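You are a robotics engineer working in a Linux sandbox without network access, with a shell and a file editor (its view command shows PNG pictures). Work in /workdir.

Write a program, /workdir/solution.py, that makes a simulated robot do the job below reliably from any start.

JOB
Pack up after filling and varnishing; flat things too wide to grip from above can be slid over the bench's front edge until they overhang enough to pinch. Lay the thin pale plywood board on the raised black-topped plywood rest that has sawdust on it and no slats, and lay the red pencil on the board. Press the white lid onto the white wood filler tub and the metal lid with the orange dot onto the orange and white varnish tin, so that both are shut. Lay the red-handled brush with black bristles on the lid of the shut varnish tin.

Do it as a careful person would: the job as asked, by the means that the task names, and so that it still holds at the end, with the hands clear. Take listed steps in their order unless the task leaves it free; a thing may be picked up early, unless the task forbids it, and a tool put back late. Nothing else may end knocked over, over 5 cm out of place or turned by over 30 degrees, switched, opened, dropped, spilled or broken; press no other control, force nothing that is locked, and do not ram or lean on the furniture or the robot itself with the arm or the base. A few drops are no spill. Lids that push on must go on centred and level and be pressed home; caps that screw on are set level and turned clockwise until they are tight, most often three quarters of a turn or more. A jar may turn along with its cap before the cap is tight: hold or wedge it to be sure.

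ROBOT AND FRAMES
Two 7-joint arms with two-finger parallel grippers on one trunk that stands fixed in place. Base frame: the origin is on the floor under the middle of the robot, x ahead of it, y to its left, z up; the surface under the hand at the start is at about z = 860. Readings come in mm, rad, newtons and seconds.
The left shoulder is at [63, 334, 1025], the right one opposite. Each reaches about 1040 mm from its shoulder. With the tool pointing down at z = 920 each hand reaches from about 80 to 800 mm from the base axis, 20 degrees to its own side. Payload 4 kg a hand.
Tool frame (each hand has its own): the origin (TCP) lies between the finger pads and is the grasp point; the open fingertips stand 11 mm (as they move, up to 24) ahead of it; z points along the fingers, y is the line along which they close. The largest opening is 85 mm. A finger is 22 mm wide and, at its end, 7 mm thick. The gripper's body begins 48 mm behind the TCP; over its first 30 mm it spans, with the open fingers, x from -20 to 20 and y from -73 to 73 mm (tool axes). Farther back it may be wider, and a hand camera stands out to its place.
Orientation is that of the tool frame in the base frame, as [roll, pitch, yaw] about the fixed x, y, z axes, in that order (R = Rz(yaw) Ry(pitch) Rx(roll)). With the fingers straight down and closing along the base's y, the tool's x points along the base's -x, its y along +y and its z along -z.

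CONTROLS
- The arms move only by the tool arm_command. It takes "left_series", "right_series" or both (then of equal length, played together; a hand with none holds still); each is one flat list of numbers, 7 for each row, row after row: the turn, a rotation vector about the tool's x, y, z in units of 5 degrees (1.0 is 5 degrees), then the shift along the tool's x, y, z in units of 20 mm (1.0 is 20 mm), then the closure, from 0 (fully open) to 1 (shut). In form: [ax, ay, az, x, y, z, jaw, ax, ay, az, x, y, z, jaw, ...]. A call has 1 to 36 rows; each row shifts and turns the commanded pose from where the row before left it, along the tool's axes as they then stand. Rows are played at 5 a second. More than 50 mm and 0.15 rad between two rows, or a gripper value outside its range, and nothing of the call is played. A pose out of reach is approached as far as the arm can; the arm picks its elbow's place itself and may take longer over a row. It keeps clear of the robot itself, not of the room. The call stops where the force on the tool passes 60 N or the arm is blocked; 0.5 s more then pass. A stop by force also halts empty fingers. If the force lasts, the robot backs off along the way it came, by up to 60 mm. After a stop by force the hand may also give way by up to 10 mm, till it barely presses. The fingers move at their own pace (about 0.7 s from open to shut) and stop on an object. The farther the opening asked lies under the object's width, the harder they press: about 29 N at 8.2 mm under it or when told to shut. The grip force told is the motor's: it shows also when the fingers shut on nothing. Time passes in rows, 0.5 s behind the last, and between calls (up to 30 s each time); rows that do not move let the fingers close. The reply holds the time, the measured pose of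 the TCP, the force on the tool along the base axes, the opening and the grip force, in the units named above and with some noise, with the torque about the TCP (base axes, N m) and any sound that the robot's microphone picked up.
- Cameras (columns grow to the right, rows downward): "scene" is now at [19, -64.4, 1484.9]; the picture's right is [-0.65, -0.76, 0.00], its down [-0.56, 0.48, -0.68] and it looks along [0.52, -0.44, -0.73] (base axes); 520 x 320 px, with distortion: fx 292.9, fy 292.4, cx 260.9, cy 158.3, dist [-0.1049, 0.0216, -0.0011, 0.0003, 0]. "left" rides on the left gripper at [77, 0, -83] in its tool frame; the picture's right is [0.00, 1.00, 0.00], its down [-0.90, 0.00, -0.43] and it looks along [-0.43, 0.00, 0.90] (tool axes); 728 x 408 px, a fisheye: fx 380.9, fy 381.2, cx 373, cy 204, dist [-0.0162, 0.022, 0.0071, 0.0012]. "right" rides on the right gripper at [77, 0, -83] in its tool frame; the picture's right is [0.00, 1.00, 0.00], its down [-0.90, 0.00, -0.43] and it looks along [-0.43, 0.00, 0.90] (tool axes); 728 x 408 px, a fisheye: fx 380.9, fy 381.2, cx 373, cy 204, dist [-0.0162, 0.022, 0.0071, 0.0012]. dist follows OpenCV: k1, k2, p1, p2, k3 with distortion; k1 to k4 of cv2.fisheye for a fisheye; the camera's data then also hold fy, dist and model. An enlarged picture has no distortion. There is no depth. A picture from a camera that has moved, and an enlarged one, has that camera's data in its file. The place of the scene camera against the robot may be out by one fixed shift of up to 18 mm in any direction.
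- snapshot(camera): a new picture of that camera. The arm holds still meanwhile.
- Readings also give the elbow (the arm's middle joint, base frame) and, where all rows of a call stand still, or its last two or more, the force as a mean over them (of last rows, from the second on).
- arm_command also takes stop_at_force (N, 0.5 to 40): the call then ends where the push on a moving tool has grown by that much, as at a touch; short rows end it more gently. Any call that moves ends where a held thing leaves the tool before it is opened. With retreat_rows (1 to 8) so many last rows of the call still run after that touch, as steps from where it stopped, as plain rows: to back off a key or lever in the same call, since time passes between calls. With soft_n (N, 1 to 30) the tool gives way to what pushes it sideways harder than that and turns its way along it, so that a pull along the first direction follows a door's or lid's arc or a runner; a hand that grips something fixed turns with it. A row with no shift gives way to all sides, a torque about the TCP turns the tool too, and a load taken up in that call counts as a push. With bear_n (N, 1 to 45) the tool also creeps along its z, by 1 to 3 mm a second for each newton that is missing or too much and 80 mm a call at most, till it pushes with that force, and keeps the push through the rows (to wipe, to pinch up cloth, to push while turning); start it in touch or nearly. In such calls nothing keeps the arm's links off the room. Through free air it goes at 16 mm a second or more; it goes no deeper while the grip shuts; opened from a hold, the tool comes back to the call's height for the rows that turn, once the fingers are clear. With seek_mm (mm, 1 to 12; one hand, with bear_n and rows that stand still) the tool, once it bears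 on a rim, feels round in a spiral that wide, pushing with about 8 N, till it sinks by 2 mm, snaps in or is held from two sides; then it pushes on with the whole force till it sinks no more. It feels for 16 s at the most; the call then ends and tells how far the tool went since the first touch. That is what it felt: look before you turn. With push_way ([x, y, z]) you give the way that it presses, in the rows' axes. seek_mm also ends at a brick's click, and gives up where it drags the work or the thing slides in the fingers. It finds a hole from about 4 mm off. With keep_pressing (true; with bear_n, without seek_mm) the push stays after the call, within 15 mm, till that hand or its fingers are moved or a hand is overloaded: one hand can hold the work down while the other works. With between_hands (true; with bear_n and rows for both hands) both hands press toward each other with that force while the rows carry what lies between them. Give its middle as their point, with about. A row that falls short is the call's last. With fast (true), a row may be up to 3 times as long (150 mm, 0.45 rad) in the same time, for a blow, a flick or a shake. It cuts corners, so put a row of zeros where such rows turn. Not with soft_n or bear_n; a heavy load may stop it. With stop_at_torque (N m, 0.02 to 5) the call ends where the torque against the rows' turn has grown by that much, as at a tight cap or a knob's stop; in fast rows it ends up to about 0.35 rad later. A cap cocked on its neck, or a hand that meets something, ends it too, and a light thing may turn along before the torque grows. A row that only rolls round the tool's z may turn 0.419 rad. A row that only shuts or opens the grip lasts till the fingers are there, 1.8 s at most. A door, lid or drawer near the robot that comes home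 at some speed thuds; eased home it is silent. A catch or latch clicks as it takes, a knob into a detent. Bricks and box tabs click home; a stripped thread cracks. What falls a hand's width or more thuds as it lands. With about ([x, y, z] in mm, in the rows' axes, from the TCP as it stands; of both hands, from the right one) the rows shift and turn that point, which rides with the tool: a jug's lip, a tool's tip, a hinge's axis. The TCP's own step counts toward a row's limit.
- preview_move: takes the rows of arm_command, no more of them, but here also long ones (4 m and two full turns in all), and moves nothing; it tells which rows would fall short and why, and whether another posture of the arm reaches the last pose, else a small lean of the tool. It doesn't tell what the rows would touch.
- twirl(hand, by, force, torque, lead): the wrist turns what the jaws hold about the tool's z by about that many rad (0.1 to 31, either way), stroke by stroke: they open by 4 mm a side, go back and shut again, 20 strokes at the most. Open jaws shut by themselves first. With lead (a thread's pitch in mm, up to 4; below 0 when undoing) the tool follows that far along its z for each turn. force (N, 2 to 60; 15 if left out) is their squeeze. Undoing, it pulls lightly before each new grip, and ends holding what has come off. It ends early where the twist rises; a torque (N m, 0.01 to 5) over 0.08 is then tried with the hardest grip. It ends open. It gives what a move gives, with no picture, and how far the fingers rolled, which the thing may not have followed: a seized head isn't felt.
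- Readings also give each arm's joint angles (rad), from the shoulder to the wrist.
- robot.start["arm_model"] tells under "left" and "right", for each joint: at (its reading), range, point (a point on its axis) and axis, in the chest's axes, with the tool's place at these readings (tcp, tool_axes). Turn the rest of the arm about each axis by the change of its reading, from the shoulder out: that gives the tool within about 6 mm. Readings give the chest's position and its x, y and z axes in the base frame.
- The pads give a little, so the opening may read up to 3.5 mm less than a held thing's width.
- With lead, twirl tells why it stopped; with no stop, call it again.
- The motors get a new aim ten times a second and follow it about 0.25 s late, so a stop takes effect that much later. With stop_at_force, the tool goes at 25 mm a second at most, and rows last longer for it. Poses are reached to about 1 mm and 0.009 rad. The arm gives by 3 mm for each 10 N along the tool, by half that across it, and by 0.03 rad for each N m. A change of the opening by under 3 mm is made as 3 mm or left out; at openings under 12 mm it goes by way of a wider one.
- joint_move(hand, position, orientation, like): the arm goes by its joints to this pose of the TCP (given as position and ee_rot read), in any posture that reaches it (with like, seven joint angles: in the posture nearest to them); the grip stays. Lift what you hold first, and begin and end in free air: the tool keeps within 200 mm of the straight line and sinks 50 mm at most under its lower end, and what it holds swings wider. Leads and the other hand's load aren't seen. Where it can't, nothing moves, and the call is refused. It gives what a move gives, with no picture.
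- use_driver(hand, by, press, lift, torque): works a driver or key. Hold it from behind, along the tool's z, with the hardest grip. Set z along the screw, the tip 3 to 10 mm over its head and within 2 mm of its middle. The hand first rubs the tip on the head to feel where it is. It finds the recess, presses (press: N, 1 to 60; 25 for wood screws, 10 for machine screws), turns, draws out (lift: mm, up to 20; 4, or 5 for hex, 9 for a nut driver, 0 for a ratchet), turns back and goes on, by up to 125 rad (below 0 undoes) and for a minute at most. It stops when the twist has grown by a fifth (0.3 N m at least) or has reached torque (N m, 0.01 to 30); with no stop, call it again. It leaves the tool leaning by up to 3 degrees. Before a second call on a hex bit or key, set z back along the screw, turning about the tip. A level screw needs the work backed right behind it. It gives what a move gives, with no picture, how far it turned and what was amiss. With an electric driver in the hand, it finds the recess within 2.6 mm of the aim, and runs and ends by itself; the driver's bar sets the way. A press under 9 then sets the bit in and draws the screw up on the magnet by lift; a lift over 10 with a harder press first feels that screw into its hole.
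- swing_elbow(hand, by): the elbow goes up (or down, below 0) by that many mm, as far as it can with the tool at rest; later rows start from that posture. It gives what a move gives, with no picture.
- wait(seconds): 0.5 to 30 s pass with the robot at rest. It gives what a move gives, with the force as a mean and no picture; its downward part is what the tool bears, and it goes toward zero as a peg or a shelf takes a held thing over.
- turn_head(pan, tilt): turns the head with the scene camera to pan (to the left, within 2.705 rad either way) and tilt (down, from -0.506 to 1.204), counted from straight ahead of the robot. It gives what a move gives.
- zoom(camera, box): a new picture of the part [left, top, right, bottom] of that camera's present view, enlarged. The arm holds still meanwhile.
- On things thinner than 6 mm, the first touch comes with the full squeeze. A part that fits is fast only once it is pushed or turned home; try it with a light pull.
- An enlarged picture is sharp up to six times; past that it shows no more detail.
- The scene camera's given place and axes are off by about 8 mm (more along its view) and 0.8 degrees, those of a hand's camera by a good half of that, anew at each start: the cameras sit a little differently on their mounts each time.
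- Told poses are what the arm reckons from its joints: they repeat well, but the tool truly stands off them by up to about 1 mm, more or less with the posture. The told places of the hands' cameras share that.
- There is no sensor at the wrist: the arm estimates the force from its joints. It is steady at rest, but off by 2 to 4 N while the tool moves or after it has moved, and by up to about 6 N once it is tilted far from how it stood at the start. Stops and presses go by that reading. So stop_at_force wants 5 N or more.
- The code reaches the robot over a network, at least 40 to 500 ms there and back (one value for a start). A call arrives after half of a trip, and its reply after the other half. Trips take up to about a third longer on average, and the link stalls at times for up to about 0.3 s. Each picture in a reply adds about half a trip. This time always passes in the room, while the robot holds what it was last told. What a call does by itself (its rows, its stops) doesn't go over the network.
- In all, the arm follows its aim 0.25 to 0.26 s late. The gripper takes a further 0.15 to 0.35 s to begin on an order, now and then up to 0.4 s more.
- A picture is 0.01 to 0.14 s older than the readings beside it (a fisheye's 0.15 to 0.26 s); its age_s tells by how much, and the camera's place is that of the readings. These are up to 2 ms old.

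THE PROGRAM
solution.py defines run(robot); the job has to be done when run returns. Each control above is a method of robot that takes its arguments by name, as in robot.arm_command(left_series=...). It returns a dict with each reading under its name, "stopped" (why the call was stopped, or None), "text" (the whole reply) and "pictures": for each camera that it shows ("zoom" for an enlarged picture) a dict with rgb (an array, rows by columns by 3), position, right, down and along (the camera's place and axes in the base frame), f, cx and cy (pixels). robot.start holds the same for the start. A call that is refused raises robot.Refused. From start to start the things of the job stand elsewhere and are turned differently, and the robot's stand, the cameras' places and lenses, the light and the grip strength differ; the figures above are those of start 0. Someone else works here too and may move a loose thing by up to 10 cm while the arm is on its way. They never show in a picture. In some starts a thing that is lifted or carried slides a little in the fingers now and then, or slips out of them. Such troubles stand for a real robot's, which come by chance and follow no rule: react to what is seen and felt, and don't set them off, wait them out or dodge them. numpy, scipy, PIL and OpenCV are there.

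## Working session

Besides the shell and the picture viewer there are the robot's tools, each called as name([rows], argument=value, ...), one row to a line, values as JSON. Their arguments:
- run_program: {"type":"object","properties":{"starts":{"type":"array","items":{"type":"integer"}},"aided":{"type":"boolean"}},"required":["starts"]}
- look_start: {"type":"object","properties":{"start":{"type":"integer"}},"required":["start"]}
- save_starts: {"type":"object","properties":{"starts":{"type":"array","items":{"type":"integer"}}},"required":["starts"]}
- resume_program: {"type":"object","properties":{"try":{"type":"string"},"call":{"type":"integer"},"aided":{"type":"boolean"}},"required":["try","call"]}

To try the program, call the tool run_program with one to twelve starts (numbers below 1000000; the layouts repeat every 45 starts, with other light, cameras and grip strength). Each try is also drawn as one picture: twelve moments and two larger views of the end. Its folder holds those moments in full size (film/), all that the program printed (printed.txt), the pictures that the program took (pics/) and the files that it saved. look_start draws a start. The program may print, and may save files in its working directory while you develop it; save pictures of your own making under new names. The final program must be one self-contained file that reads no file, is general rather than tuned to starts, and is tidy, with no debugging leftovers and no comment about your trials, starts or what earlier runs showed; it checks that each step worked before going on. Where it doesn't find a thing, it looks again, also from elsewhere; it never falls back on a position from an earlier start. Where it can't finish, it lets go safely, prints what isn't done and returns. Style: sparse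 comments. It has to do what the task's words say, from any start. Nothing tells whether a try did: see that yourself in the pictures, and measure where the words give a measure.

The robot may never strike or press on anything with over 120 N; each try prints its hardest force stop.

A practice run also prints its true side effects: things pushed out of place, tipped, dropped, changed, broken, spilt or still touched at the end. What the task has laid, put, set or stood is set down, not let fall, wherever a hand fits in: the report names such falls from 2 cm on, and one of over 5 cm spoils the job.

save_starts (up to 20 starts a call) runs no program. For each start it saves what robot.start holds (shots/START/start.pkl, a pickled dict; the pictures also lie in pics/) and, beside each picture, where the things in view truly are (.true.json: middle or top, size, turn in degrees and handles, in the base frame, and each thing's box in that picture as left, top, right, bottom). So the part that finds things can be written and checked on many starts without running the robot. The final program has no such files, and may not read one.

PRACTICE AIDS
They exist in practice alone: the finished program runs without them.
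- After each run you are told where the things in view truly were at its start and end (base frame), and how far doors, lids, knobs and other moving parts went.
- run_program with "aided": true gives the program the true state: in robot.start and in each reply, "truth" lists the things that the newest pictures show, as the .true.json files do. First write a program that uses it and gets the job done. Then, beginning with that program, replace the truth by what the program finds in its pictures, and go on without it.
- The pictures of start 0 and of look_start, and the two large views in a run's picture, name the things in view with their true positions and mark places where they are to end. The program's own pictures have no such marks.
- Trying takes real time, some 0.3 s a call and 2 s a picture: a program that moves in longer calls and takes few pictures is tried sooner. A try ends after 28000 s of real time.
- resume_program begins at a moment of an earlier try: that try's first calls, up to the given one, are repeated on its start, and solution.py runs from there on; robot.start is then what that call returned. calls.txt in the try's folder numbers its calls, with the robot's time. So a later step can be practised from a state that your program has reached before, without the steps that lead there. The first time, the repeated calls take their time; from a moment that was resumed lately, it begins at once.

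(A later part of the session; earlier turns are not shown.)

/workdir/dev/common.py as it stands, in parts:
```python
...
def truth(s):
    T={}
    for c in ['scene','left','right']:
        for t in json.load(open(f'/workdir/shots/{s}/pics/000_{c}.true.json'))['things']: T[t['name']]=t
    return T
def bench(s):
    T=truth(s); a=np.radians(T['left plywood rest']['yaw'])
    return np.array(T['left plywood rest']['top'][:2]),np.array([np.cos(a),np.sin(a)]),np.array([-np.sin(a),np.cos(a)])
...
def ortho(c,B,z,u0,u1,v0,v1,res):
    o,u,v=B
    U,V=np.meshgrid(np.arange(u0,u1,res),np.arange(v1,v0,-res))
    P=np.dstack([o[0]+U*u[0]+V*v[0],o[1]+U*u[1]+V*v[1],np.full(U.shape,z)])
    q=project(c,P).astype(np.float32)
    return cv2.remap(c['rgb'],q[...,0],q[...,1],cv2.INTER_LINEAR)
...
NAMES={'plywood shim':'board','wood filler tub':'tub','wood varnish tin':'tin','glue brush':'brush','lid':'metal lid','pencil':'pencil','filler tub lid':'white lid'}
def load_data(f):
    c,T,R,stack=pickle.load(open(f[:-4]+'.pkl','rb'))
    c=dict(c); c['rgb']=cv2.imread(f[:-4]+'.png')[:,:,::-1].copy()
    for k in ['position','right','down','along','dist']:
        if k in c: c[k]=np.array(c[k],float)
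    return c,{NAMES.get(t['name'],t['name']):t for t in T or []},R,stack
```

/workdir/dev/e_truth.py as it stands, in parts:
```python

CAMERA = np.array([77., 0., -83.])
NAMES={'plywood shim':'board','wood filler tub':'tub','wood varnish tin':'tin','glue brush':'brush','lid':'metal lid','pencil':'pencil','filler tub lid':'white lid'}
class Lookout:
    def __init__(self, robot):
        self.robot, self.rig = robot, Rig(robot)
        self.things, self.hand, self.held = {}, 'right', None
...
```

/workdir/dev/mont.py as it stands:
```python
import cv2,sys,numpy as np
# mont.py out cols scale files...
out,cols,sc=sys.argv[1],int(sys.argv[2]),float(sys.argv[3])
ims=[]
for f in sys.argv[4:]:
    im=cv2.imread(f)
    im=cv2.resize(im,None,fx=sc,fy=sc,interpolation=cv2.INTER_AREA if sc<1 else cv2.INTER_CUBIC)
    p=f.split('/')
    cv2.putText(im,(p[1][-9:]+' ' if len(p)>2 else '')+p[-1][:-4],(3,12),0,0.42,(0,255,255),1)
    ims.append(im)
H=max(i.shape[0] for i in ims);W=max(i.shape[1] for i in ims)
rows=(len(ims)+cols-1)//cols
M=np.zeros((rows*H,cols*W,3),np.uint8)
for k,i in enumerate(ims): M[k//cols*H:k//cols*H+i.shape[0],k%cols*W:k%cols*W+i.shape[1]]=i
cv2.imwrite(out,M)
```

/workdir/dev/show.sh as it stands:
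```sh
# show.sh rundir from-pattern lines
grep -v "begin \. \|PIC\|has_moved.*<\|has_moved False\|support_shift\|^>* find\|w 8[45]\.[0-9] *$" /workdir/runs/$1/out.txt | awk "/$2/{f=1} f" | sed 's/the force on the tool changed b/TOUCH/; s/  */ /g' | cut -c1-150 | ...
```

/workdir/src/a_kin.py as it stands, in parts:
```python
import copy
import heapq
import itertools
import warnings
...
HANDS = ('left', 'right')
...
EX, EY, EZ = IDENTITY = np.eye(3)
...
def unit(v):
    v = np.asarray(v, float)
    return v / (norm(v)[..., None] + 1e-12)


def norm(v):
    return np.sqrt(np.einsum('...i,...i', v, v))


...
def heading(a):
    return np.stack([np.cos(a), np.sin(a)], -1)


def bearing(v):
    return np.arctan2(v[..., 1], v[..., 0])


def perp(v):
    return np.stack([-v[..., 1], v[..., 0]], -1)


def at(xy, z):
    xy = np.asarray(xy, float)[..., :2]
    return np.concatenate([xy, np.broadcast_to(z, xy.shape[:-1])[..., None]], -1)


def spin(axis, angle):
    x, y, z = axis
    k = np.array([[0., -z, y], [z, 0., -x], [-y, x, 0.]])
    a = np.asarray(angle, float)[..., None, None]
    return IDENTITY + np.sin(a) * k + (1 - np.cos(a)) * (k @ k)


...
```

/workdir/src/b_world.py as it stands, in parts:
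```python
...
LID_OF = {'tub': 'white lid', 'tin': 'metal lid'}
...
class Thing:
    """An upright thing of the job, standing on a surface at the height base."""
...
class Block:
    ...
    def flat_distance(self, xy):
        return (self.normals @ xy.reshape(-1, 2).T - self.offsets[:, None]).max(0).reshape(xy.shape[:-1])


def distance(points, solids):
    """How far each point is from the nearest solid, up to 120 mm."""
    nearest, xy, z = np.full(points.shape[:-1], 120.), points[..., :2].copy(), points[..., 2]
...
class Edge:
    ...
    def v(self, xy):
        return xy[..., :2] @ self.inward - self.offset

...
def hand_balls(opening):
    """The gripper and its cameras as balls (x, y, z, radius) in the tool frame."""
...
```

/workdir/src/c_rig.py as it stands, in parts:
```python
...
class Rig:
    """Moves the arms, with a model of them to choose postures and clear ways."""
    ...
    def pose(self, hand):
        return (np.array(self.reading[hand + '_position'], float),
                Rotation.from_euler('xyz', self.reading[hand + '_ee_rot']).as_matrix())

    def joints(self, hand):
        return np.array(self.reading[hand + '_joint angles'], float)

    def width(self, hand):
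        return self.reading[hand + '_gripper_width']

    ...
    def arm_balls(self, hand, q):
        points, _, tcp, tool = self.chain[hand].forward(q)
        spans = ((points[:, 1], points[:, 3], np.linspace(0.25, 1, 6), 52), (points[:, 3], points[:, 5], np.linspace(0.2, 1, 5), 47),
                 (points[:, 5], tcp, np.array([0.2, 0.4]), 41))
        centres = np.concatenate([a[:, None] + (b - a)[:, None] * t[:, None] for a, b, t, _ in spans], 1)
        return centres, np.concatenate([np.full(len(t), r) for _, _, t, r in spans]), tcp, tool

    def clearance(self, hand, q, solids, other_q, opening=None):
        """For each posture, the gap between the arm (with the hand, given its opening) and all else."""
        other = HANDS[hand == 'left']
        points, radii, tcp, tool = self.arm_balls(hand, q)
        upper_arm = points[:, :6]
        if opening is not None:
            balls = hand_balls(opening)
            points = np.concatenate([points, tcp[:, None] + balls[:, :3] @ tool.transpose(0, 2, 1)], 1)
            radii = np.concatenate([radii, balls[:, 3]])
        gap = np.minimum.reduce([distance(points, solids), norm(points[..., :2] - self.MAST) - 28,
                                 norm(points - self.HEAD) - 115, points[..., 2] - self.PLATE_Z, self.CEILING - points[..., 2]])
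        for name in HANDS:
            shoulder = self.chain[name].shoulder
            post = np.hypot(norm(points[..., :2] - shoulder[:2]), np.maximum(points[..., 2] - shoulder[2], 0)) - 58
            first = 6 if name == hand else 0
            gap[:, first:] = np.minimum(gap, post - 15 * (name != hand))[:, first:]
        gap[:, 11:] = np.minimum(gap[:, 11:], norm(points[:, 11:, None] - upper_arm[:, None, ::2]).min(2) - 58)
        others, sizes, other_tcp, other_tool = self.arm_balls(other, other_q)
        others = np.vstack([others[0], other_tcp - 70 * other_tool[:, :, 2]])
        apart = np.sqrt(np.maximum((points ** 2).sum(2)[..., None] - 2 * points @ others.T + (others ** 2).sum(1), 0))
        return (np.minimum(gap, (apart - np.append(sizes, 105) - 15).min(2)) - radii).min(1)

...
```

```bash
cd /workdir && sh dev/show.sh 018_start22 " 212 432s" 30| grep -v "begin \." | cut -c1-130; grep -c REFUSED runs/018_*/out.txt | tr '\n' ' '; grep -h "PREVIEW" runs/018_*/out.txt | sed 's/.*(row [0-9]*: //; s/;.*//' | sort | uniq -c;  grep -h "^!" runs/018_start{8,16,17,19}/out.txt | sort | uniq -c; grep -h -B1 "HEARD" runs/018_*/out.txt | grep HEARD | sed 's/  */ /g' | cut -c1-130
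```

```text
 212 432s a l [299.6 144.4 892.6] F [ 3.2 -6. 11.1] w 30.0 bear=9.0 
 TRUE white lid 294 122 865 -87 0
 213 434s a l [298.1 146.2 959.2] F [-1.1 0.5 -1.6] w 29.5 
 TRUE white lid 293 123 865 -87 0
<<<< begin (left cost 0.15 z[ 0.1 -0.4 -0.9] q[-1.8 0.4 -2.3 2.2 -0. 0.9 0.8]) cpu0.1
<<< find <white lid 293.0 123.0 -87 z860> cpu0.1
>>> slide_to_edge <white lid 293.0 123.0 -87 z860> <tub 642.0 -29.0 133 z860>
>>>> drag [<white lid 293.0 123.0 -87 z860> <white lid 289.0 123.0 -87 z860>]
 222 449s a l [303.5 122.9 963.4] F [-1.1 0.4 0.3] w 30.4 
<<<<< begin (left cost 0.17 z[ 0. 0. -1.] q[-1.6 -0.3 -2.1 2. -0.3 1. 0.4]) cpu0.2
 223 450s a l [302.5 123.4 909.3] F [ 1.2 -0.2 0.3] w 30.4 
 225 455s a l [303.5 122.8 893. ] F [-0.7 -0.6 2.2] w 30.4 stop=5.0 TOUCH 
 227 456s a l [297.5 122.8 892.7] F [ 1.9 -0.3 9.3] w 30.8 bear=9.0 
 TRUE white lid 289 124 865 -87 0
 228 458s a l [295.4 123.6 959.9] F [-0.1 -1.1 -0.4] w 30.4 
 TRUE white lid 288 124 865 -87 0
<<<< begin (left cost 0.14 z[ 0.1 -0.4 -0.9] q[-1.7 0.4 -2.2 2.2 0. 0.9 0.8]) cpu0.1
<<< find <white lid 288.0 124.0 -87 z860> cpu0.1
 241 480s a l [206.1 71.2 865.1] F [-1.6 -0.4 -1. ] w 36.4 
<<< begin (left cost 2.42 z[0.8 0.6 0. ] q[ 1.6 1.2 -0.3 1.7 -2.4 -1.9 1.5]) cpu1.1
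 242 481s a l [206. 71.3 865.2] F [-1.1 -0.7 -1. ] w 36.4 
 243 484s a l [241. 100.2 864.2] F [-2.1 -1.2 -3.1] w 36.4 stop=8.0 
 244 485s a l [241. 100.2 864.6] F [-2.7 -1.1 -1.1] w 9.6 
 TRUE white lid 289 124 865 -87 0
 245 490s a l [ 572.5 -38.8 1041.5] F [-0.1 1. -1.9] w 8.8 
 TRUE white lid 602 -21 1040 -75 2
runs/018_start0/out.txt:2 runs/018_start11/out.txt:2 runs/018_start16/out.txt:0 runs/018_start17/out.txt:1 runs/018_start19/out.txt:0 runs/018_start22/out.txt:1 runs/018_start37/out.txt:1 runs/018_start5/out.txt:2 runs/018_start8/out.txt:0       4 the arm would meet the other arm
      2 the arm would meet the robot's body
      1 ! lay_brush Moved the brush is no longer where it was seen
      2 ! lay_pencil Slipped it slipped out of the fingers
      1 !! pick_and_lay Moved the brush is no longer where it was seen
      3 !! pick_and_lay OutOfReach no arm reaches there
      2 !! pick_and_lay Slipped it slipped out of the fingers
      3 !!! begin OutOfReach no arm reaches there
      2 !!! pick_and_lay OutOfReach no arm reaches there
      2 !!!! begin OutOfReach no arm reaches there
 213 385s a l [ 431.2 -609.8 1050.1] F [-4.7 2.1 0.3] w 19.9 HEARD snap 
 251 466s a r [ 644.1 -200.6 1000.9] F [-1.1 -2.1 16.3] w 20.8 stop=30.0 HEARD snap 
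 195 356s a l [ 715.8 -108.9 994. ] F [ 0.9 -1.3 14.6] w 20.4 stop=30.0 HEARD snap 
 271 492s a l [ 691.5 -239.6 1054.1] F [ 0.4 -2.4 1.1] w 20.0 HEARD snap 
 122 214s a l [ 671.1 -111.6 1039.3] F [-0.8 1.5 0.1] w 0.0 the held thing left the tool; t HEARD thud 
 240 415s a l [656.4 -45.4 994.1] F [-4.5 1.9 18. ] w 19.9 stop=30.0 HEARD snap 
 308 557s a r [ 836.2 -433. 1053.8] F [ 0.3 -1.1 1.4] w 19.9 HEARD snap 
 198 408s a l [711.6 -78.2 994.2] F [-1.7 2.6 15.9] w 20.0 stop=30.0 HEARD snap 
 271 566s a l [ 702.9 -352.5 998.2] F [ 0.1 0.3 12.4] w 20.0 stop=30.0 HEARD snap 
 156 272s a l [ 567. -51.9 1041.9] F [-1.2 0. -1.5] w 0.0 the held thing left the tool; t HEARD thud 
 273 471s a l [ 754.4 -106.4 1050.4] F [-1.6 -0.7 -1.7] w 19.9 HEARD snap 
 142 joint_move HEARD thud
 210 402s a l [ 706.2 -234.1 1050.2] F [0.6 3.3 1.3] w 20.0 HEARD snap 
 282 562s a r [ 733.7 -533.5 997.8] F [-0.9 -3.9 17.9] w 20.0 stop=30.0 HEARD snap 
```

```bash
cd /workdir && sh dev/show.sh 018_start22 " 245 490s" 16| grep -v "begin \." | cut -c1-110; echo ---; sh dev/show.sh 018_start0 " 209 " 8 | cut -c1-110; echo ---; sh dev/show.sh 018_start17 " 304 " 9 | cut -c1-110; echo; for s in 17 22 8; do echo --- $s; sh dev/show.sh 018_start$s "pick_and_lay <pencil" 22 | grep -v "begin \.\|^!\|^> " | tail -n +3| head -15| cut -c1-120; done
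```

```text
 245 490s a l [ 572.5 -38.8 1041.5] F [-0.1 1. -1.9] w 8.8 
 TRUE white lid 602 -21 1040 -75 2
 247 491s a l [ 571.5 -40.3 1043.5] F [-0.5 1.4 -1. ] w 8.8 
 TRUE white lid 602 -23 1042 -76 2
 248 499s a l [571.8 -40.3 979.2] F [0.2 0.3 2. ] w 8.8 stop=6.0 
 TRUE white lid 602 -23 978 -75 1
 249 501s a l [571.5 -39.9 976.7] F [-0.4 0.1 0.2] w 18.8 
 TRUE white lid 601 -23 976 -76 6
 250 502s a l [571.5 -39.9 976.8] F [-0.5 0.1 0.2] w 43.6 
 TRUE white lid 600 -22 971 -77 17
 251 504s a l [534.8 -57. 975.4] F [ 1.8 3.4 -0.4] w 43.6 
 TRUE white lid 586 -27 970 -71 16
 252 505s a l [ 531.1 -58.8 1038.4] F [ 0.1 0.4 -2.2] w 43.6 
 TRUE white lid 526 -36 890 -99 159
>> centre_lid <white lid 623.5 -29.3 -102 z973> <tub 642.0 -29.0 133 z860> 3.5
---
 209 369s a l [ 430. -611.3 1011.5] F [-4.2 2.4 2. ] w 19.9 
 211 375s a l [ 429.6 -610.8 995.6] F [-5.1 2.9 2.7] w 19.9 stop=5.0 TOUCH 
 212 383s a l [ 429.7 -610.9 994.8] F [-5.3 3. 10.8] w 19.9 stop=30.0 
 TRUE tub 437 -630 917 41 0
 213 385s a l [ 431.2 -609.8 1050.1] F [-4.7 2.1 0.3] w 19.9 HEARD snap 
 TRUE white lid 437 -629 973 -128 0
<< press_lid True cpu0.1
>>> begin .
---
 304 542s a r [ 835.2 -433.9 1014.9] F [ 0. -0.7 3.2] w 19.9 
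 306 548s a r [ 834.7 -434.5 998.5] F [ 0.4 -0.1 3.7] w 19.9 stop=5.0 TOUCH 
 307 555s a r [ 834.9 -434.2 997.8] F [-1.7 -0.2 18. ] w 19.9 stop=30.0 
 308 557s a r [ 836.2 -433. 1053.8] F [ 0.3 -1.1 1.4] w 19.9 HEARD snap 
<< press_lid True cpu0.1
>>> begin .
<<< begin (right cost 0.40 z[ 0.4 -0.4 -0.8] q[ 0.1 0.7 -0. 0.8 0.5 1.2 -1. ]) cpu0.0
<< find <metal lid 844.0 -455.0 -97 z977> cpu0.1
> lay_brush

--- 17
<<< begin (left cost 0.89 z[ 0.7 -0. -0.7] q[ 1.3 1. 0.9 1.1 -0.3 0.7 -0.7]) cpu0.6
 114 204s a l [ 673.2 -153.8 906.4] F [1.3 1.5 1.5] w 29.0 
 116 206s a l [ 681.9 -154.4 888.2] F [-1.3 1.4 2. ] w 29.0 stop=7.0 
 117 208s a l [ 682.6 -154.6 884.1] F [-2.4 1.8 4.5] w 29.7 stop=5.0 
 118 208s a l [ 682.5 -154.5 884.4] F [-0.9 1.3 1.1] w 29.0 
 120 210s a l [ 682.3 -154.3 884.9] F [-1. 1.3 1.1] w 7.7 
 TRUE pencil 712 -155 864 -1 1
 121 212s a l [ 682.2 -154.6 901.1] F [ 0.8 -0.5 -0.2] w 7.7 
 TRUE pencil 712 -155 880 -1 1
 122 214s a l [ 671.1 -111.6 1039.3] F [-0.8 1.5 0.1] w 0.0 the held thing left the tool; t HEARD thud 
 TRUE pencil 712 -157 864 -2 54
 123 216s a l [ 671.3 -111.3 1039.6] F [-0.6 2.3 0. ] w 19.9 
<<< begin (left cost 0.18 z[ 0.3 -0.2 -0.9] q[ 0.7 0.9 0.3 0.7 -0.3 1.2 0.1]) cpu0.0
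--- 22
<<< begin (left cost 0.29 z[ 0. 0. -1.] q[-2.1 -0.9 -2.5 0.8 -0.5 1.6 1.6]) cpu0.5
 172 358s a l [ 465. -156.5 907.9] F [ 0.4 -1.3 0.9] w 29.2 
 174 359s a l [ 463.6 -157. 888.4] F [ 0.6 -0.3 -0.2] w 29.2 stop=7.0 
 175 361s a l [ 464.7 -157.4 883.3] F [-0.1 -1.9 2.1] w 29.2 stop=5.0 TOUCH 
 176 362s a l [ 464.4 -157. 885. ] F [-0.7 -1.9 0.3] w 29.2 
 178 364s a l [ 464.4 -157.2 886. ] F [ 0.2 -1.5 1.2] w 6.8 
 TRUE pencil 464 -157 864 -125 9
 179 365s a l [ 465.2 -156.7 900.6] F [-1. -0.7 -0.8] w 6.8 
 TRUE pencil 465 -156 878 -125 9
 180 373s a l [ 420.9 340.2 1039.7] F [-0.1 -3.3 -0.2] w 6.8 
 TRUE pencil 420 340 1017 10 10
 181 374s a l [ 413.9 423.7 1039.7] F [-0.6 -1.5 0. ] w 6.8 
 TRUE pencil 414 423 1018 33 10
 183 375s a l [ 410.9 422.4 1039.3] F [-1.1 -1.2 0.3] w 6.8 
 TRUE pencil 411 422 1017 33 10
--- 8
<<< begin (left cost 0.25 z[ 0.2 -0.2 -1. ] q[ 0.7 0.8 -0. 0.9 -0.1 1.1 0.2]) cpu0.1
 124 236s a l [ 588.2 -146.5 910.8] F [1.9 3.8 0.3] w 29.6 
 126 238s a l [ 589.9 -148.9 890.6] F [ 1.4 1.7 -0.6] w 29.6 stop=7.0 
 127 240s a l [ 589.9 -148.8 885.5] F [0.5 1.1 2.9] w 29.6 stop=5.0 
 128 240s a l [ 589.7 -147.5 885.8] F [ 0.9 0.6 -0.6] w 29.6 
 130 243s a l [ 589.9 -147.9 886.7] F [ 0.8 0.6 -0.6] w 7.8 
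 TRUE pencil 589 -146 864 129 2
 131 244s a l [ 589.7 -151. 904.1] F [-1.4 1.1 0.2] w 7.8 
 TRUE pencil 589 -150 881 129 2
 132 250s a l [ 516.6 281.6 1042.2] F [ 1.8 -0.6 1.4] w 7.8 
 TRUE pencil 515 281 1019 -148 2
 134 251s a l [ 516.5 281.6 1042. ] F [ 0.8 -0.6 0.7] w 7.8 
 135 258s a l [ 516.4 281.3 1005.4] F [0.8 1.6 0.4] w 7.8 stop=5.0 TOUCH 
 TRUE pencil 515 280 983 -148 2
 136 260s a l [ 516.4 281.3 1005.4] F [0.9 1.9 0.1] w 24.1 
```

```bash
cd /workdir && python dev/mont.py /tmp/m.png 3 0.8 $(ls runs/018_start{0,5,8,16,22,37}/data/*zoom.png)
```

```text
(no output)
```

View /tmp/m.png

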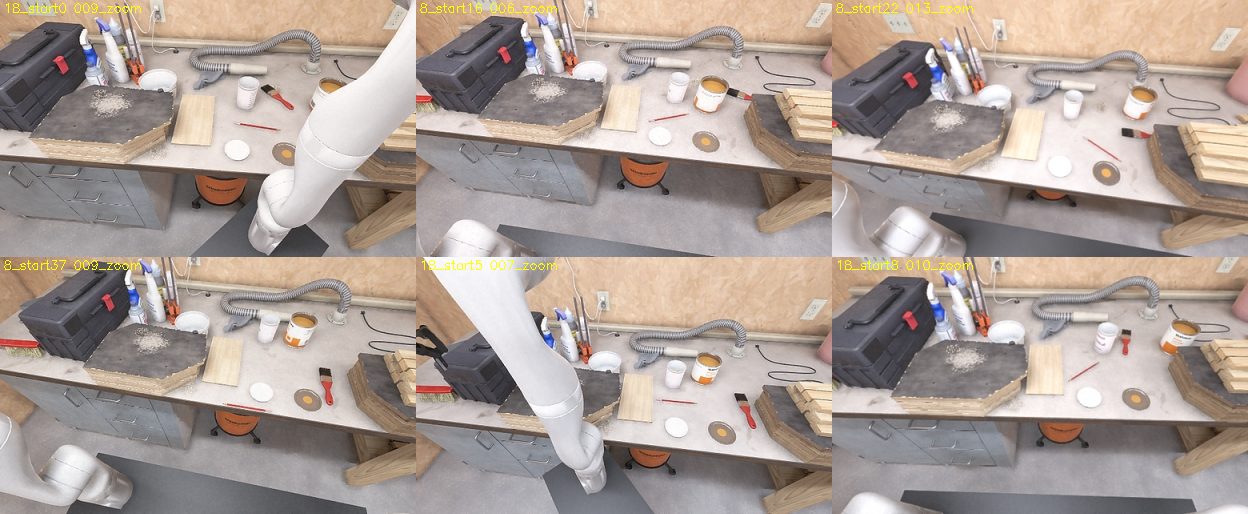

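```bash
cd /workdir && ls runs/018_start5/film | tr '\n' ' '; python -c "
import cv2; im=cv2.imread('runs/018_start5/film.png'); print(im.shape); cv2.imwrite('/tmp/m.png',cv2.resize(im,None,fx=0.8,fy=0.8,interpolation=cv2.INTER_AREA))"
```

```text
00_0s.png 01_20s.png 02_40s.png 03_64s.png 04_82s.png 05_116s.png 06_144s.png 07_179s.png 08_211s.png 09_248s.png 10_285s.png 11_348s.png (1000, 1280, 3)
```

View /tmp/m.png

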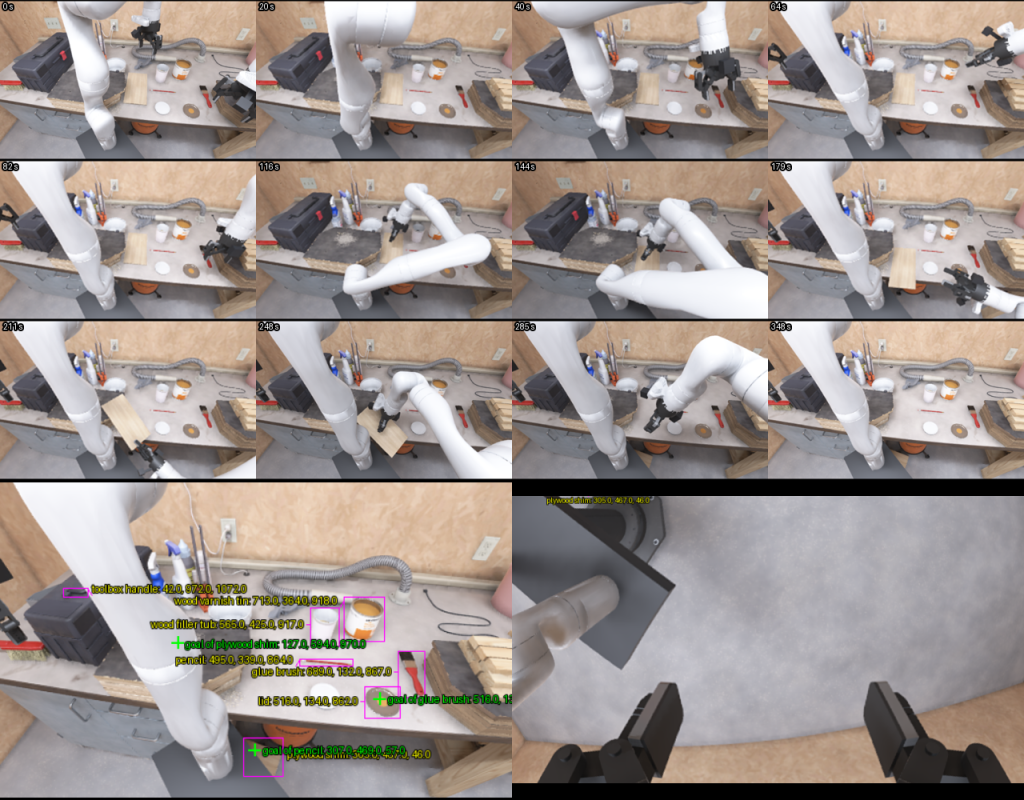

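```bash
cd /workdir && python - <<'E'
import sys,glob; sys.path.insert(0,'dev')
from common import *
fs=sorted(glob.glob('runs/018_start19/data/*.png'))
for f in fs[:3]:
    c,T,R,st=load_data(f); print(f,{k:(v if k!='rgb' else v.shape) for k,v in c.items() if k not in('position','right','down','along')})
for k in ('brush','pencil','tub','tin','white lid','metal lid','board'): print({a:b for a,b in load_data(fs[0])[1][k].items() if a in('size','foot_top_z','name','tilt')})
# ortho views of each thing from find pictures
tiles=[]
for run in ('018_start19','018_start8'):
  row=[]
  for kind in ('brush','pencil','tub','tin','white lid','metal lid'):
    for f in sorted(glob.glob(f'runs/{run}/data/*.png')):
        c,T,R,st=load_data(f)
        if st and st[-1].startswith('find '+kind) and kind in T:
            t=T[kind]; a=np.radians(t['yaw']-90); B=(np.array(t['centre'][:2]),np.array([np.cos(a),np.sin(a)]),np.array([-np.sin(a),np.cos(a)]))
            w=35 if kind in('brush','pencil') else 75
            row.append(ortho(c,B,t['foot_top_z'][1],-w,w,-100,100,0.5)); break
  tiles.append(np.hstack(row))
cv2.imwrite('/tmp/m.png',np.vstack(tiles)[:,:,::-1])
E
```

```text
runs/018_start19/data/008_scene.png {'f': 280.1, 'cx': 260.9, 'cy': 158.3, 'fy': 279.6, 'dist': array([-0.1049,  0.0216, -0.0011,  0.0003,  0.    ]), 'model': 'radial', 'age_s': 0.098, 'rgb': (320, 520, 3)}
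runs/018_start19/data/009_zoom.png {'f': 261.6, 'cx': 261.0, 'cy': 158.1, 'age_s': 0.096, 'rgb': (321, 520, 3)}
runs/018_start19/data/013_left.png {'f': 380.9, 'cx': 373.0, 'cy': 204.0, 'fy': 381.2, 'dist': array([-0.0162,  0.022 ,  0.0071,  0.0012]), 'model': 'fisheye', 'age_s': 0.186, 'rgb': (408, 728, 3)}
{'name': 'glue brush', 'size': [176.0, 41.0, 13.0], 'tilt': 0, 'foot_top_z': [860.0, 873.0]}
{'name': 'pencil', 'size': [172.0, 8.0, 8.0], 'tilt': 0, 'foot_top_z': [860.0, 868.0]}
{'name': 'wood filler tub', 'size': [80.0, 80.0, 113.0], 'tilt': 0, 'foot_top_z': [860.0, 973.0]}
{'name': 'wood varnish tin', 'size': [106.0, 106.0, 117.0], 'tilt': 0, 'foot_top_z': [860.0, 977.0]}Traceback (most recent call last):
  File "<stdin>", line 6, in <module>
KeyError: 'white lid'
```

View /tmp/m.png

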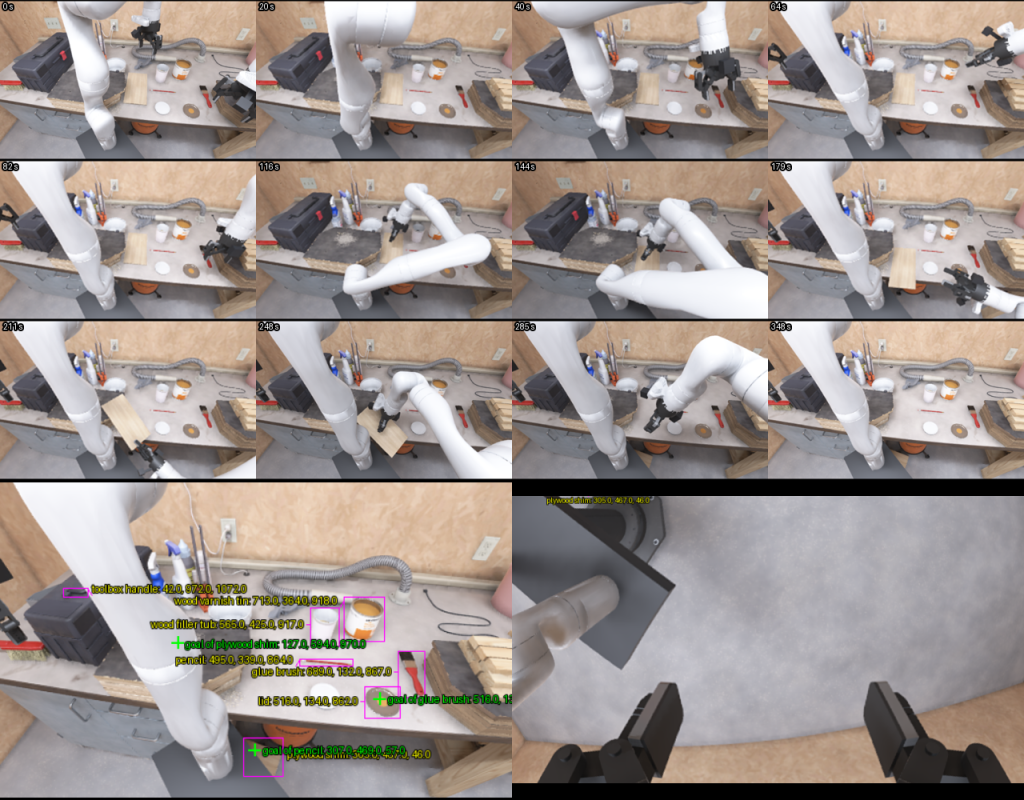

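```bash
cd /workdir && cat >> dev/common.py <<'E'
def load_run(run):
    acc={}; out=[]
    n=int(run.split('start')[1])%45
    for k,t in truth(n).items(): acc[NAMES.get(k,k)]=t
    if 'white lid' not in acc:
        o,u,v=bench(n); acc['white lid']={'centre':[*(o+430*u-50*v),865],'yaw':0,'foot_top_z':[860,870],'tilt':0}
    for f in sorted(glob.glob(f'/workdir/runs/{run}/data/*.png')):
        c,T,R,st=load_data(f); acc={**acc,**T}; out.append((f.split('/')[-1][:-4],c,acc,set(T),R,st))
    return out
E
python - <<'E'
import sys,glob; sys.path.insert(0,'dev')
from common import *
tiles=[]
for run in ('018_start19','018_start8'):
  row=[]; D=load_run(run)
  for kind in ('brush','pencil','tub','tin','white lid','metal lid'):
    for f,c,T,seen,R,st in D:
        if st and st[-1].startswith('find '+kind):
            t=T[kind]; a=np.radians(t['yaw']-90); B=(np.array(t['centre'][:2]),np.array([np.cos(a),np.sin(a)]),np.array([-np.sin(a),np.cos(a)]))
            w=35 if kind in('brush','pencil') else 70
            row.append(ortho(c,B,t['foot_top_z'][1],-w,w,-100,100,0.6)); break
  tiles.append(np.hstack(row))
cv2.imwrite('/tmp/m2.png',np.vstack(tiles)[:,:,::-1])
E
```

```text
(no output)
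```

View /tmp/m2.png

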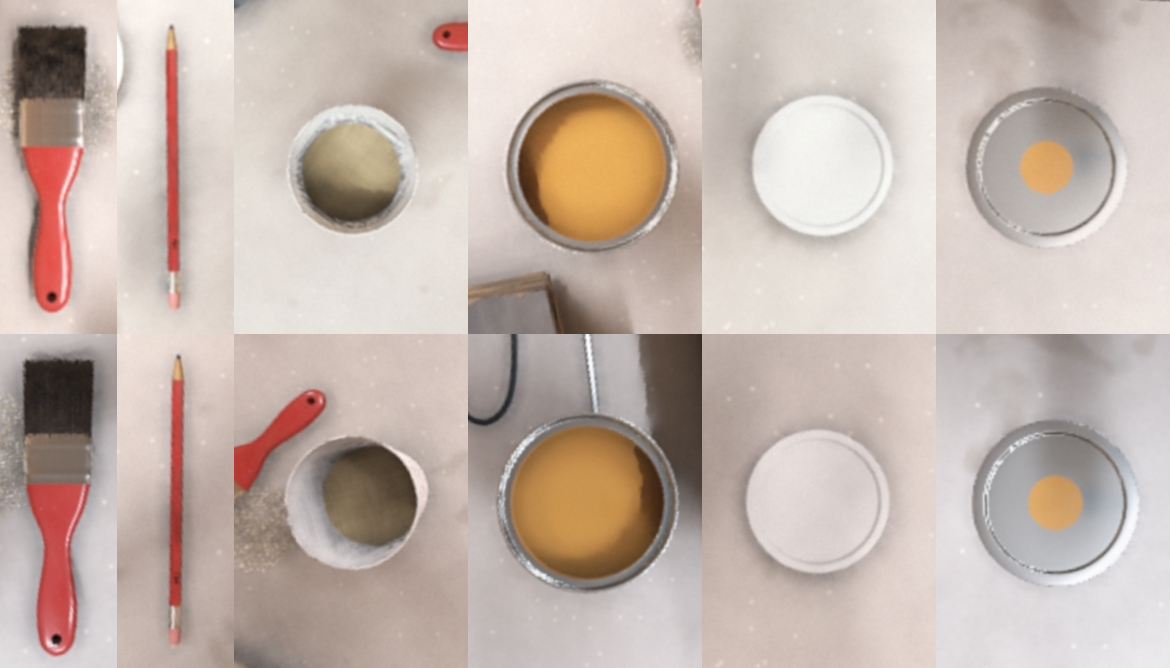

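```bash
cd /workdir && cat > src/d_see.py <<'E'


def ramp(x, zero, one):
    return np.clip((x - zero) / (one - zero), 0, 1)


class Picture:
    """A picture with its camera's geometry."""

    def __init__(self, data, error=np.zeros(6)):
        self.rgb, self.model, self.dist = np.asarray(data['rgb'], np.uint8), data.get('model'), np.array(data.get('dist', [0.] * 5))
        self.size = np.array(self.rgb.shape[1::-1])
        self.focal, self.centre = np.array([data['f'], data.get('fy', data['f'])]), np.array([data['cx'], data['cy']])
        self.told = np.array(data['position'], float), np.array([data[key] for key in ('right', 'down', 'along')], float).T
        self.open = np.ones(self.rgb.shape[:2], np.uint8)
        self.correct(error)

    def correct(self, error):
        """Allows for the camera's error on its mount: a shift and a turn in its own axes."""
        self.position = self.told[0] + self.told[1] @ error[:3]
        self.axes = self.told[1] @ spin(unit(error[3:]), norm(error[3:]))

    def pixels(self, points):
        d = (points - self.position) @ self.axes
        if self.model == 'fisheye':
            angle = np.arctan2(norm(d[..., :2]), d[..., 2])
            xy = unit(d[..., :2]) * (angle * np.polyval([*self.dist[::-1], 1], angle ** 2))[..., None]
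        else:
            xy = np.clip(d[..., :2] / np.maximum(d[..., 2:], 1e-3), -4, 4)
            r2, tilt = norm(xy)[..., None] ** 2, self.dist[[3, 2]]
            xy = xy * (np.polyval([*self.dist[[4, 1, 0]], 1], r2) + 2 * (xy @ tilt)[..., None]) + tilt * r2
        return xy * self.focal + self.centre

    def sights(self, pixels):
        """The pixels' lines of sight in the camera's axes."""
        undo = cv2.fisheye.undistortPoints if self.model == 'fisheye' else cv2.undistortPoints
        return unit(at(undo(((pixels - self.centre) / self.focal)[:, None], IDENTITY, self.dist)[:, 0], 1.))

    def sample(self, layer, pixels):
        flat = np.float32(pixels).reshape(-1, pixels.shape[-2], 2)
        return cv2.remap(layer, flat, None, cv2.INTER_LINEAR).reshape(pixels.shape[:-1] + layer.shape[2:])

    def cover(self, mask, points):
        if ((points - self.position) @ self.axes[:, 2]).min() > 0:
            cv2.fillConvexPoly(mask, cv2.convexHull(np.int32(self.pixels(points))), 0)

    def cover_balls(self, centres, radii):
        for centre, radius in zip(centres, radii):
            across = np.linalg.svd((centre - self.position)[None])[2][1:]
            self.cover(self.open, centre + radius * heading(np.arange(12) * np.pi / 6) @ across)

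    def clear_at(self, z, solids):
        """Where the view is free down to this height."""
        mask = self.open.copy()
        for solid in solids:
            if solid.top > z + 3:
                self.cover(mask, np.vstack([at(solid.outline(), max(z, solid.base)), at(solid.outline(), solid.top)]))
        return mask

    @functools.cached_property
    def colours(self):
        hue, strength, light = cv2.split(cv2.cvtColor(cv2.GaussianBlur(np.float32(self.rgb) / 255, (0, 0), 0.6), cv2.COLOR_RGB2HSV))
        hue = (hue + 180) % 360 - 180
        return {'red': ramp(np.abs(hue), 21, 13) * ramp(strength, 0.24, 0.42) * ramp(light, 0.2, 0.3),
                'orange': ramp(np.abs(hue - 36), 24, 16) * ramp(strength, 0.3, 0.45) * ramp(light, 0.2, 0.35),
                'wood': ramp(np.abs(hue - 40), 24, 16) * ramp(strength, 0.06, 0.14) * ramp(light, 0.45, 0.6),
                'white': ramp(strength, 0.24, 0.14) * ramp(light, 0.4, 0.6),
                'dark': ramp(light, 0.62, 0.48)}

    @functools.cached_property
    def edges(self):
        """At three scales: how clearly an edge runs which way (as a doubled angle), and how near its crest is."""
        fields, image = [], np.float32(self.rgb)
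        for blur in (0.8, 1.6, 3.2):
            dy, dx = np.gradient(cv2.GaussianBlur(image, (0, 0), blur * 0.8), axis=(0, 1))
            tensor = np.dstack([(dx * dx - dy * dy).mean(2), (2 * dx * dy).mean(2), (dx * dx + dy * dy).mean(2)])
            slope, smooth = np.sqrt(tensor[..., 2]), cv2.GaussianBlur(tensor, (0, 0), blur)
            crest = slope / (cv2.dilate(slope, np.ones((int(4 * blur) * 2 + 1,) * 2)) + 1.5 / blur)
            fields.append(np.dstack([smooth[..., :2] / (smooth[..., 2:] + (1.2 / blur) ** 2), crest]))
        return fields


def mount_error(pictures):
    """The error of a hand's camera under which its lines of sight to the same details meet."""
    sift, matcher, found, pairs = cv2.SIFT_create(1500, contrastThreshold=0.015), cv2.BFMatcher(), [], []
    for picture in pictures:
        marks, codes = sift.detectAndCompute(cv2.cvtColor(picture.rgb, cv2.COLOR_RGB2GRAY), cv2.erode(picture.open, np.ones((15, 15))))
        if len(marks) > 20:
            found.append((picture, picture.sights(np.array([mark.pt for mark in marks]) - 0.25), codes))
    for (one, sights, codes), (two, other_sights, other_codes) in itertools.combinations(found, 2):
        same = [a for a, b in matcher.knnMatch(codes, other_codes, 2) if a.distance < 0.75 * b.distance]
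        pairs.append((one, sights[[m.queryIdx for m in same]], two, other_sights[[m.trainIdx for m in same]]))

    def misses(error):
        for picture in pictures:
            picture.correct(error)
        gaps = [unit(np.cross(a @ one.axes.T, b @ two.axes.T)) @ (two.position - one.position) for one, a, two, b in pairs]
        return np.concatenate(gaps + [error / MOUNT_PLAY])

    error = np.zeros(6)
    for limit in (30., 6., 2.5):
        kept = np.abs(misses(error)) < limit
        error = least_squares(lambda e: misses(e)[kept], error, loss='cauchy', f_scale=limit / 5, x_scale=MOUNT_PLAY).x
    misses(error)
    return error
E
python - <<'E'
p='/workdir/src/a_kin.py'; s=open(p).read()
s=s.replace("import copy\n","import copy\nimport functools\n"); open(p,'w').write(s)
p='/workdir/src/b_world.py'; s=open(p).read()
s=s.replace('''.max(0).reshape(xy.shape[:-1])
''','''.max(0).reshape(xy.shape[:-1])

    def outline(self):
        return np.linspace(self.corners, np.roll(self.corners, 1, 0), 4, endpoint=False).reshape(-1, 2)
'''); open(p,'w').write(s)
p='/workdir/src/d_see.py'; s=open(p).read()
s="\n\nCAMERA = np.array([77., 0., -83.])\nMOUNT_PLAY = np.array([5., 5., 5., 0.01, 0.01, 0.01])\n"+s; open(p,'w').write(s)
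E
cat > dev/lib.py <<'E'
import sys,os,pickle,time,glob
os.environ['OMP_NUM_THREADS']='1'; os.environ['OPENBLAS_NUM_THREADS']='1'
sys.path.insert(0,'/workdir/dev'); import common
for f in ('a_kin','b_world','c_rig','d_see'): exec(compile(open(f'/workdir/src/{f}.py').read(),f,'exec'))
np.set_printoptions(precision=1,suppress=True,linewidth=200); cv2.setNumThreads(1)
class R_: pass
def rig_for(run):
    r=R_(); r.start=pickle.load(open(f"/workdir/shots/{int(run.split('start')[1])%45}/start.pkl",'rb')); return Rig(r)
def pic(rig,c,R,err=np.zeros(6)):
    p=Picture(c,err); rig.reading=R
    for h in HANDS: p.cover_balls(*rig.shape(h))
    return p
def true_thing(k,t):
    b=t['foot_top_z'][0]
    return Thing(k,t['centre'],np.radians((t.get('yaw') or 0)+90*(k=='board')),b)
RUNS=sorted(os.path.basename(d) for d in glob.glob('/workdir/runs/018_*'))
E
python - <<'E'
p='/workdir/src/c_rig.py'; s=open(p).read()
s=s.replace('''    def clearance(self''','''    def shape(self, hand):
        """Balls that cover an arm and its hand as they stand."""
        centres, radii, _, _ = self.arm_balls(hand, self.joints(hand))
        (p, rot), balls, post = self.pose(hand), hand_balls(self.width(hand)), self.chain[hand].shoulder - np.outer([0, 70, 140, 210], EZ)
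        return np.vstack([post, centres[0], p + balls[:, :3] @ rot.T]), np.concatenate([[65] * 4, radii + 12, balls[:, 3] * 1.15 + 3.5])

    def clearance(self''')
open(p,'w').write(s)
E
cat > dev/cal.py <<'E'
from lib import *
E={}
for run in RUNS:
    rig=rig_for(run); D=common.load_run(run)
    for h in HANDS:
        P=[pic(rig,c,R) for f,c,T,s,R,st in D if f.endswith(h) and st[0].startswith('survey')]
        t=time.time(); e=E[run,h]=mount_error(P); t=time.time()-t
        Q=[pic(rig,c,R) for f,c,T,s,R,st in D if f.endswith(h) and (st[0].startswith('survey') or st[-1].startswith('find'))][:12]
        e2=E[run,h,'all']=mount_error(Q)
        print(run,h[0],len(P),e[:3],np.degrees(e[3:]).round(2).tolist(),f'{t:.1f}s |',len(Q),(e2-e)[:3],np.degrees((e2-e)[3:]).round(2).tolist())
pickle.dump(E,open('/workdir/dev/cal.pkl','wb'))
p=P[0]; q=[pic(rig,c,R) for f,c,T,s,R,st in D if st[-1].startswith('has_moved')][0]
cv2.imwrite('/tmp/m.png',np.hstack([np.where(x.open[...,None]>0,x.rgb,x.rgb//2+np.uint8([0,110,0])) for x in (p,q)])[:,:,::-1])
E
cd dev && python cal.py
```

```text
018_start0 l 3 [-2.   1.4 -0.4] [-0.27, 0.75, 0.25] 0.5s | 4 [-1.8 14.3 37.9] [0.35, -0.53, -0.3]
018_start0 r 5 [ 0.2  1.7 -1.9] [0.12, -0.0, -0.01] 0.6s | 12 [-0.8 -3.  -0.7] [-0.57, 0.21, -0.13]
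018_start11 l 5 [-0.4  2.7  8.6] [-0.76, -0.26, -0.12] 0.6s | 12 [ 0.3  0.2 -1.1] [-0.02, -0.05, 0.09]
018_start11 r 5 [-4.8  0.1 -3.5] [-0.29, -0.28, -0.05] 0.6s | 12 [ 0.5  0.9 -0.5] [0.12, -0.12, -0.06]
018_start16 l 5 [ 1.8 -0.6 -1.4] [-0.34, 0.17, 0.22] 0.8s | 12 [0.3 0.4 0.4] [0.06, -0.03, 0.03]
018_start16 r 5 [-1.1  3.   3.5] [-0.37, -0.09, -0.58] 0.6s | 11 [ 1.7 -0.1  1.3] [0.19, -0.31, 0.24]
018_start17 l 5 [ 2.1  1.8 -3.9] [-0.01, -0.09, 0.32] 0.7s | 12 [-0.3  0.2  0.2] [0.01, 0.02, -0.02]
018_start17 r 5 [-1.3  0.3  6.6] [0.21, -0.45, -0.36] 0.8s | 12 [ 0.8 -2.4  2.6] [-0.27, -0.09, -0.07]
018_start19 l 5 [-1.2 -1.8 -5.2] [-0.18, -0.24, 0.38] 0.6s | 12 [0.1 0.2 1.7] [-0.02, -0.01, -0.09]
018_start19 r 5 [-0.5  0.4 -4.4] [-0.77, -0.06, -0.14] 0.7s | 12 [ 0.4  0.9 -0.3] [0.11, -0.02, -0.02]
018_start22 l 5 [-0.2  4.1 -1. ] [-0.51, 0.1, -0.03] 0.7s | 12 [0.7 1.  1.1] [0.26, -0.09, 0.06]
018_start22 r 5 [ 1.3  0.7 -1.2] [0.04, 0.14, 0.18] 0.6s | 9 [ 0.2  0.7 -0.5] [0.09, -0.02, 0.01]
018_start37 l 5 [ 2.8 -0.9 -4.9] [-0.17, 0.32, -0.45] 0.7s | 12 [-1.1 -1.1 -0.4] [-0.18, 0.1, 0.02]
018_start37 r 5 [ 6.1  3.4 16.1] [-0.48, 0.22, -0.39] 0.6s | 12 [-2.1 -1.6 -0.5] [-0.14, 0.34, 0.12]
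018_start5 l 5 [-2.   4.4 -1.4] [-0.24, -0.1, 0.41] 0.6s | 7 [ 0.4 -0.3 -0.4] [-0.05, 0.02, 0.06]
018_start5 r 5 [0.1 1.8 2.2] [-0.39, 0.01, 0.21] 0.7s | 12 [ 0.4 -0.  -0.1] [0.04, -0.05, 0.08]
018_start8 l 5 [ 3.1 -2.1  3.7] [-0.35, -0.33, -0.28] 0.7s | 12 [-0.8 -0.3 -0.6] [0.01, 0.14, -0.0]
018_start8 r 5 [-1.1 -4.4  2.3] [-0.33, 0.45, -0.32] 0.8s | 12 [ 1.8  2.  -1.1] [0.29, -0.17, 0.07]
```

```bash
cd /workdir && python - <<'E'
p='/workdir/src/d_see.py'; s=open(p).read()
a=s.index("    def misses(error)")
s=s[:a]+'''    def misses(error, limit):
        for picture in pictures:
            picture.correct(error)
        gaps = [unit(np.cross(a @ one.axes.T, b @ two.axes.T)) @ (two.position - one.position) for one, a, two, b in pairs]
        return np.concatenate([3 * gap / np.sqrt((1 + (gap / limit) ** 2) * (len(gap) + 20)) for gap in gaps] + [error / MOUNT_PLAY])

    error = np.zeros(6)
    for limit in (10., 3., 1.):
        error = least_squares(misses, error, x_scale=MOUNT_PLAY, args=[limit]).x
    misses(error, 1.)
    return error
'''
open(p,'w').write(s)
E
cd dev; python cal.py | cut -c1-110 | awk 'NR<=3 || NR==14 || NR==18'; cat > prof.py <<'E'
from lib import *
E=pickle.load(open('cal.pkl','rb'))
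acc={}
for run in RUNS:
    if run.endswith('start0'): continue
    rig=rig_for(run)
    for f,c,T,seen,R,st in common.load_run(run):
        h=f[4:]
        if h not in HANDS or not (st[-1].startswith(('find','survey','support'))): continue
        p=None
        for k in ('tub','tin','white lid','metal lid'):
            t=true_thing(k,T[k])
            if T[k]['tilt'] or t.base>862 or (k in LID_OF and true_thing(LID_OF[k],T[LID_OF[k]]).base>900 and not st[-1].startswith('supp')): continue
            p=p or pic(rig,c,R,E[run,h,'all'])
            d=norm(p.position-t.middle)
            if d>420: continue
            yaw=bearing(p.position[:2]-t.xy); flat=norm(p.position[:2]-t.xy)
            r=np.arange(14,58,.5)[:,None]
            jobs=[('top',np.arange(0,6.28,.1),t.top,0)]
            if k in LID_OF and flat>110: jobs+=[('foot',np.arange(-1.1,1.1,.1),t.base,0)]+[(f'side{z}',np.array([1,-1])*np.arccos(t.radius/flat),t.base+z,1) for z in (15,55,95)]
            for name,a,z,up in jobs:
                n=heading(a+yaw); P=at(t.xy+r[...,None]*n,z); px=p.pixels(P); tg=bearing(p.pixels(P+(EZ if up else at(perp(n),0)))-px)
                e=p.sample(p.edges[0],px); v=p.sample(p.open,px)
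                s=-(e[...,0]*np.cos(2*tg)+e[...,1]*np.sin(2*tg))*e[...,2]
                A=acc.setdefault((k,name),np.zeros((2,len(r)))); A[0]+=(s*v).sum(1); A[1]+=v.sum(1)
for key,A in sorted(acc.items()):
    m=A[0]/A[1]; pk=[i for i in range(1,len(m)-1) if m[i]>=m[max(i-3,0):i+4].max() and m[i]>.25]
    print(key,[(float(r[i,0]),round(float(m[i]),2)) for i in pk])
E
python prof.py
```

```text
018_start0 l 3 [ 1.1  2.3 -0.3] [-0.15, 0.22, 0.29] 0.5s | 4 [-0.   0.3  0. ] [0.09, 0.08, 0.03]
018_start0 r 5 [ 0.8  0.8 -0.3] [0.07, -0.15, -0.07] 0.9s | 12 [-1.6 -1.4 -1.8] [-0.38, 0.38, -0.08]
018_start11 l 5 [-0.5  2.7  7.4] [-0.77, -0.26, -0.05] 0.6s | 12 [ 0.7  0.3 -0.3] [0.02, -0.1, 0.03]
018_start37 r 5 [5.5 3.4 1.8] [-0.59, 0.3, 0.1] 0.8s | 12 [-2.1  0.3  2.6] [0.15, 0.4, -0.24]
018_start8 r 5 [-0.5 -0.8 -0.7] [0.07, 0.38, -0.14] 0.8s | 12 [ 1.  -1.1  1.6] [-0.07, -0.06, -0.1]
('metal lid', 'top') [(16.0, 0.58), (42.5, 0.39), (49.5, 0.38)]
('tin', 'foot') [(51.5, 0.43)]
('tin', 'side15') [(53.5, 0.43)]
('tin', 'side55') [(53.0, 0.47)]
('tin', 'side95') [(52.5, 0.25)]
('tin', 'top') [(47.0, 0.29), (52.5, 0.36)]
('tub', 'foot') [(31.5, 0.42), (39.5, 0.3)]
('tub', 'side15') [(35.0, 0.54)]
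('tub', 'side55') [(37.0, 0.45)]
('tub', 'side95') [(39.0, 0.32)]
('tub', 'top') [(39.0, 0.38)]
('white lid', 'top') [(42.5, 0.48)]
```

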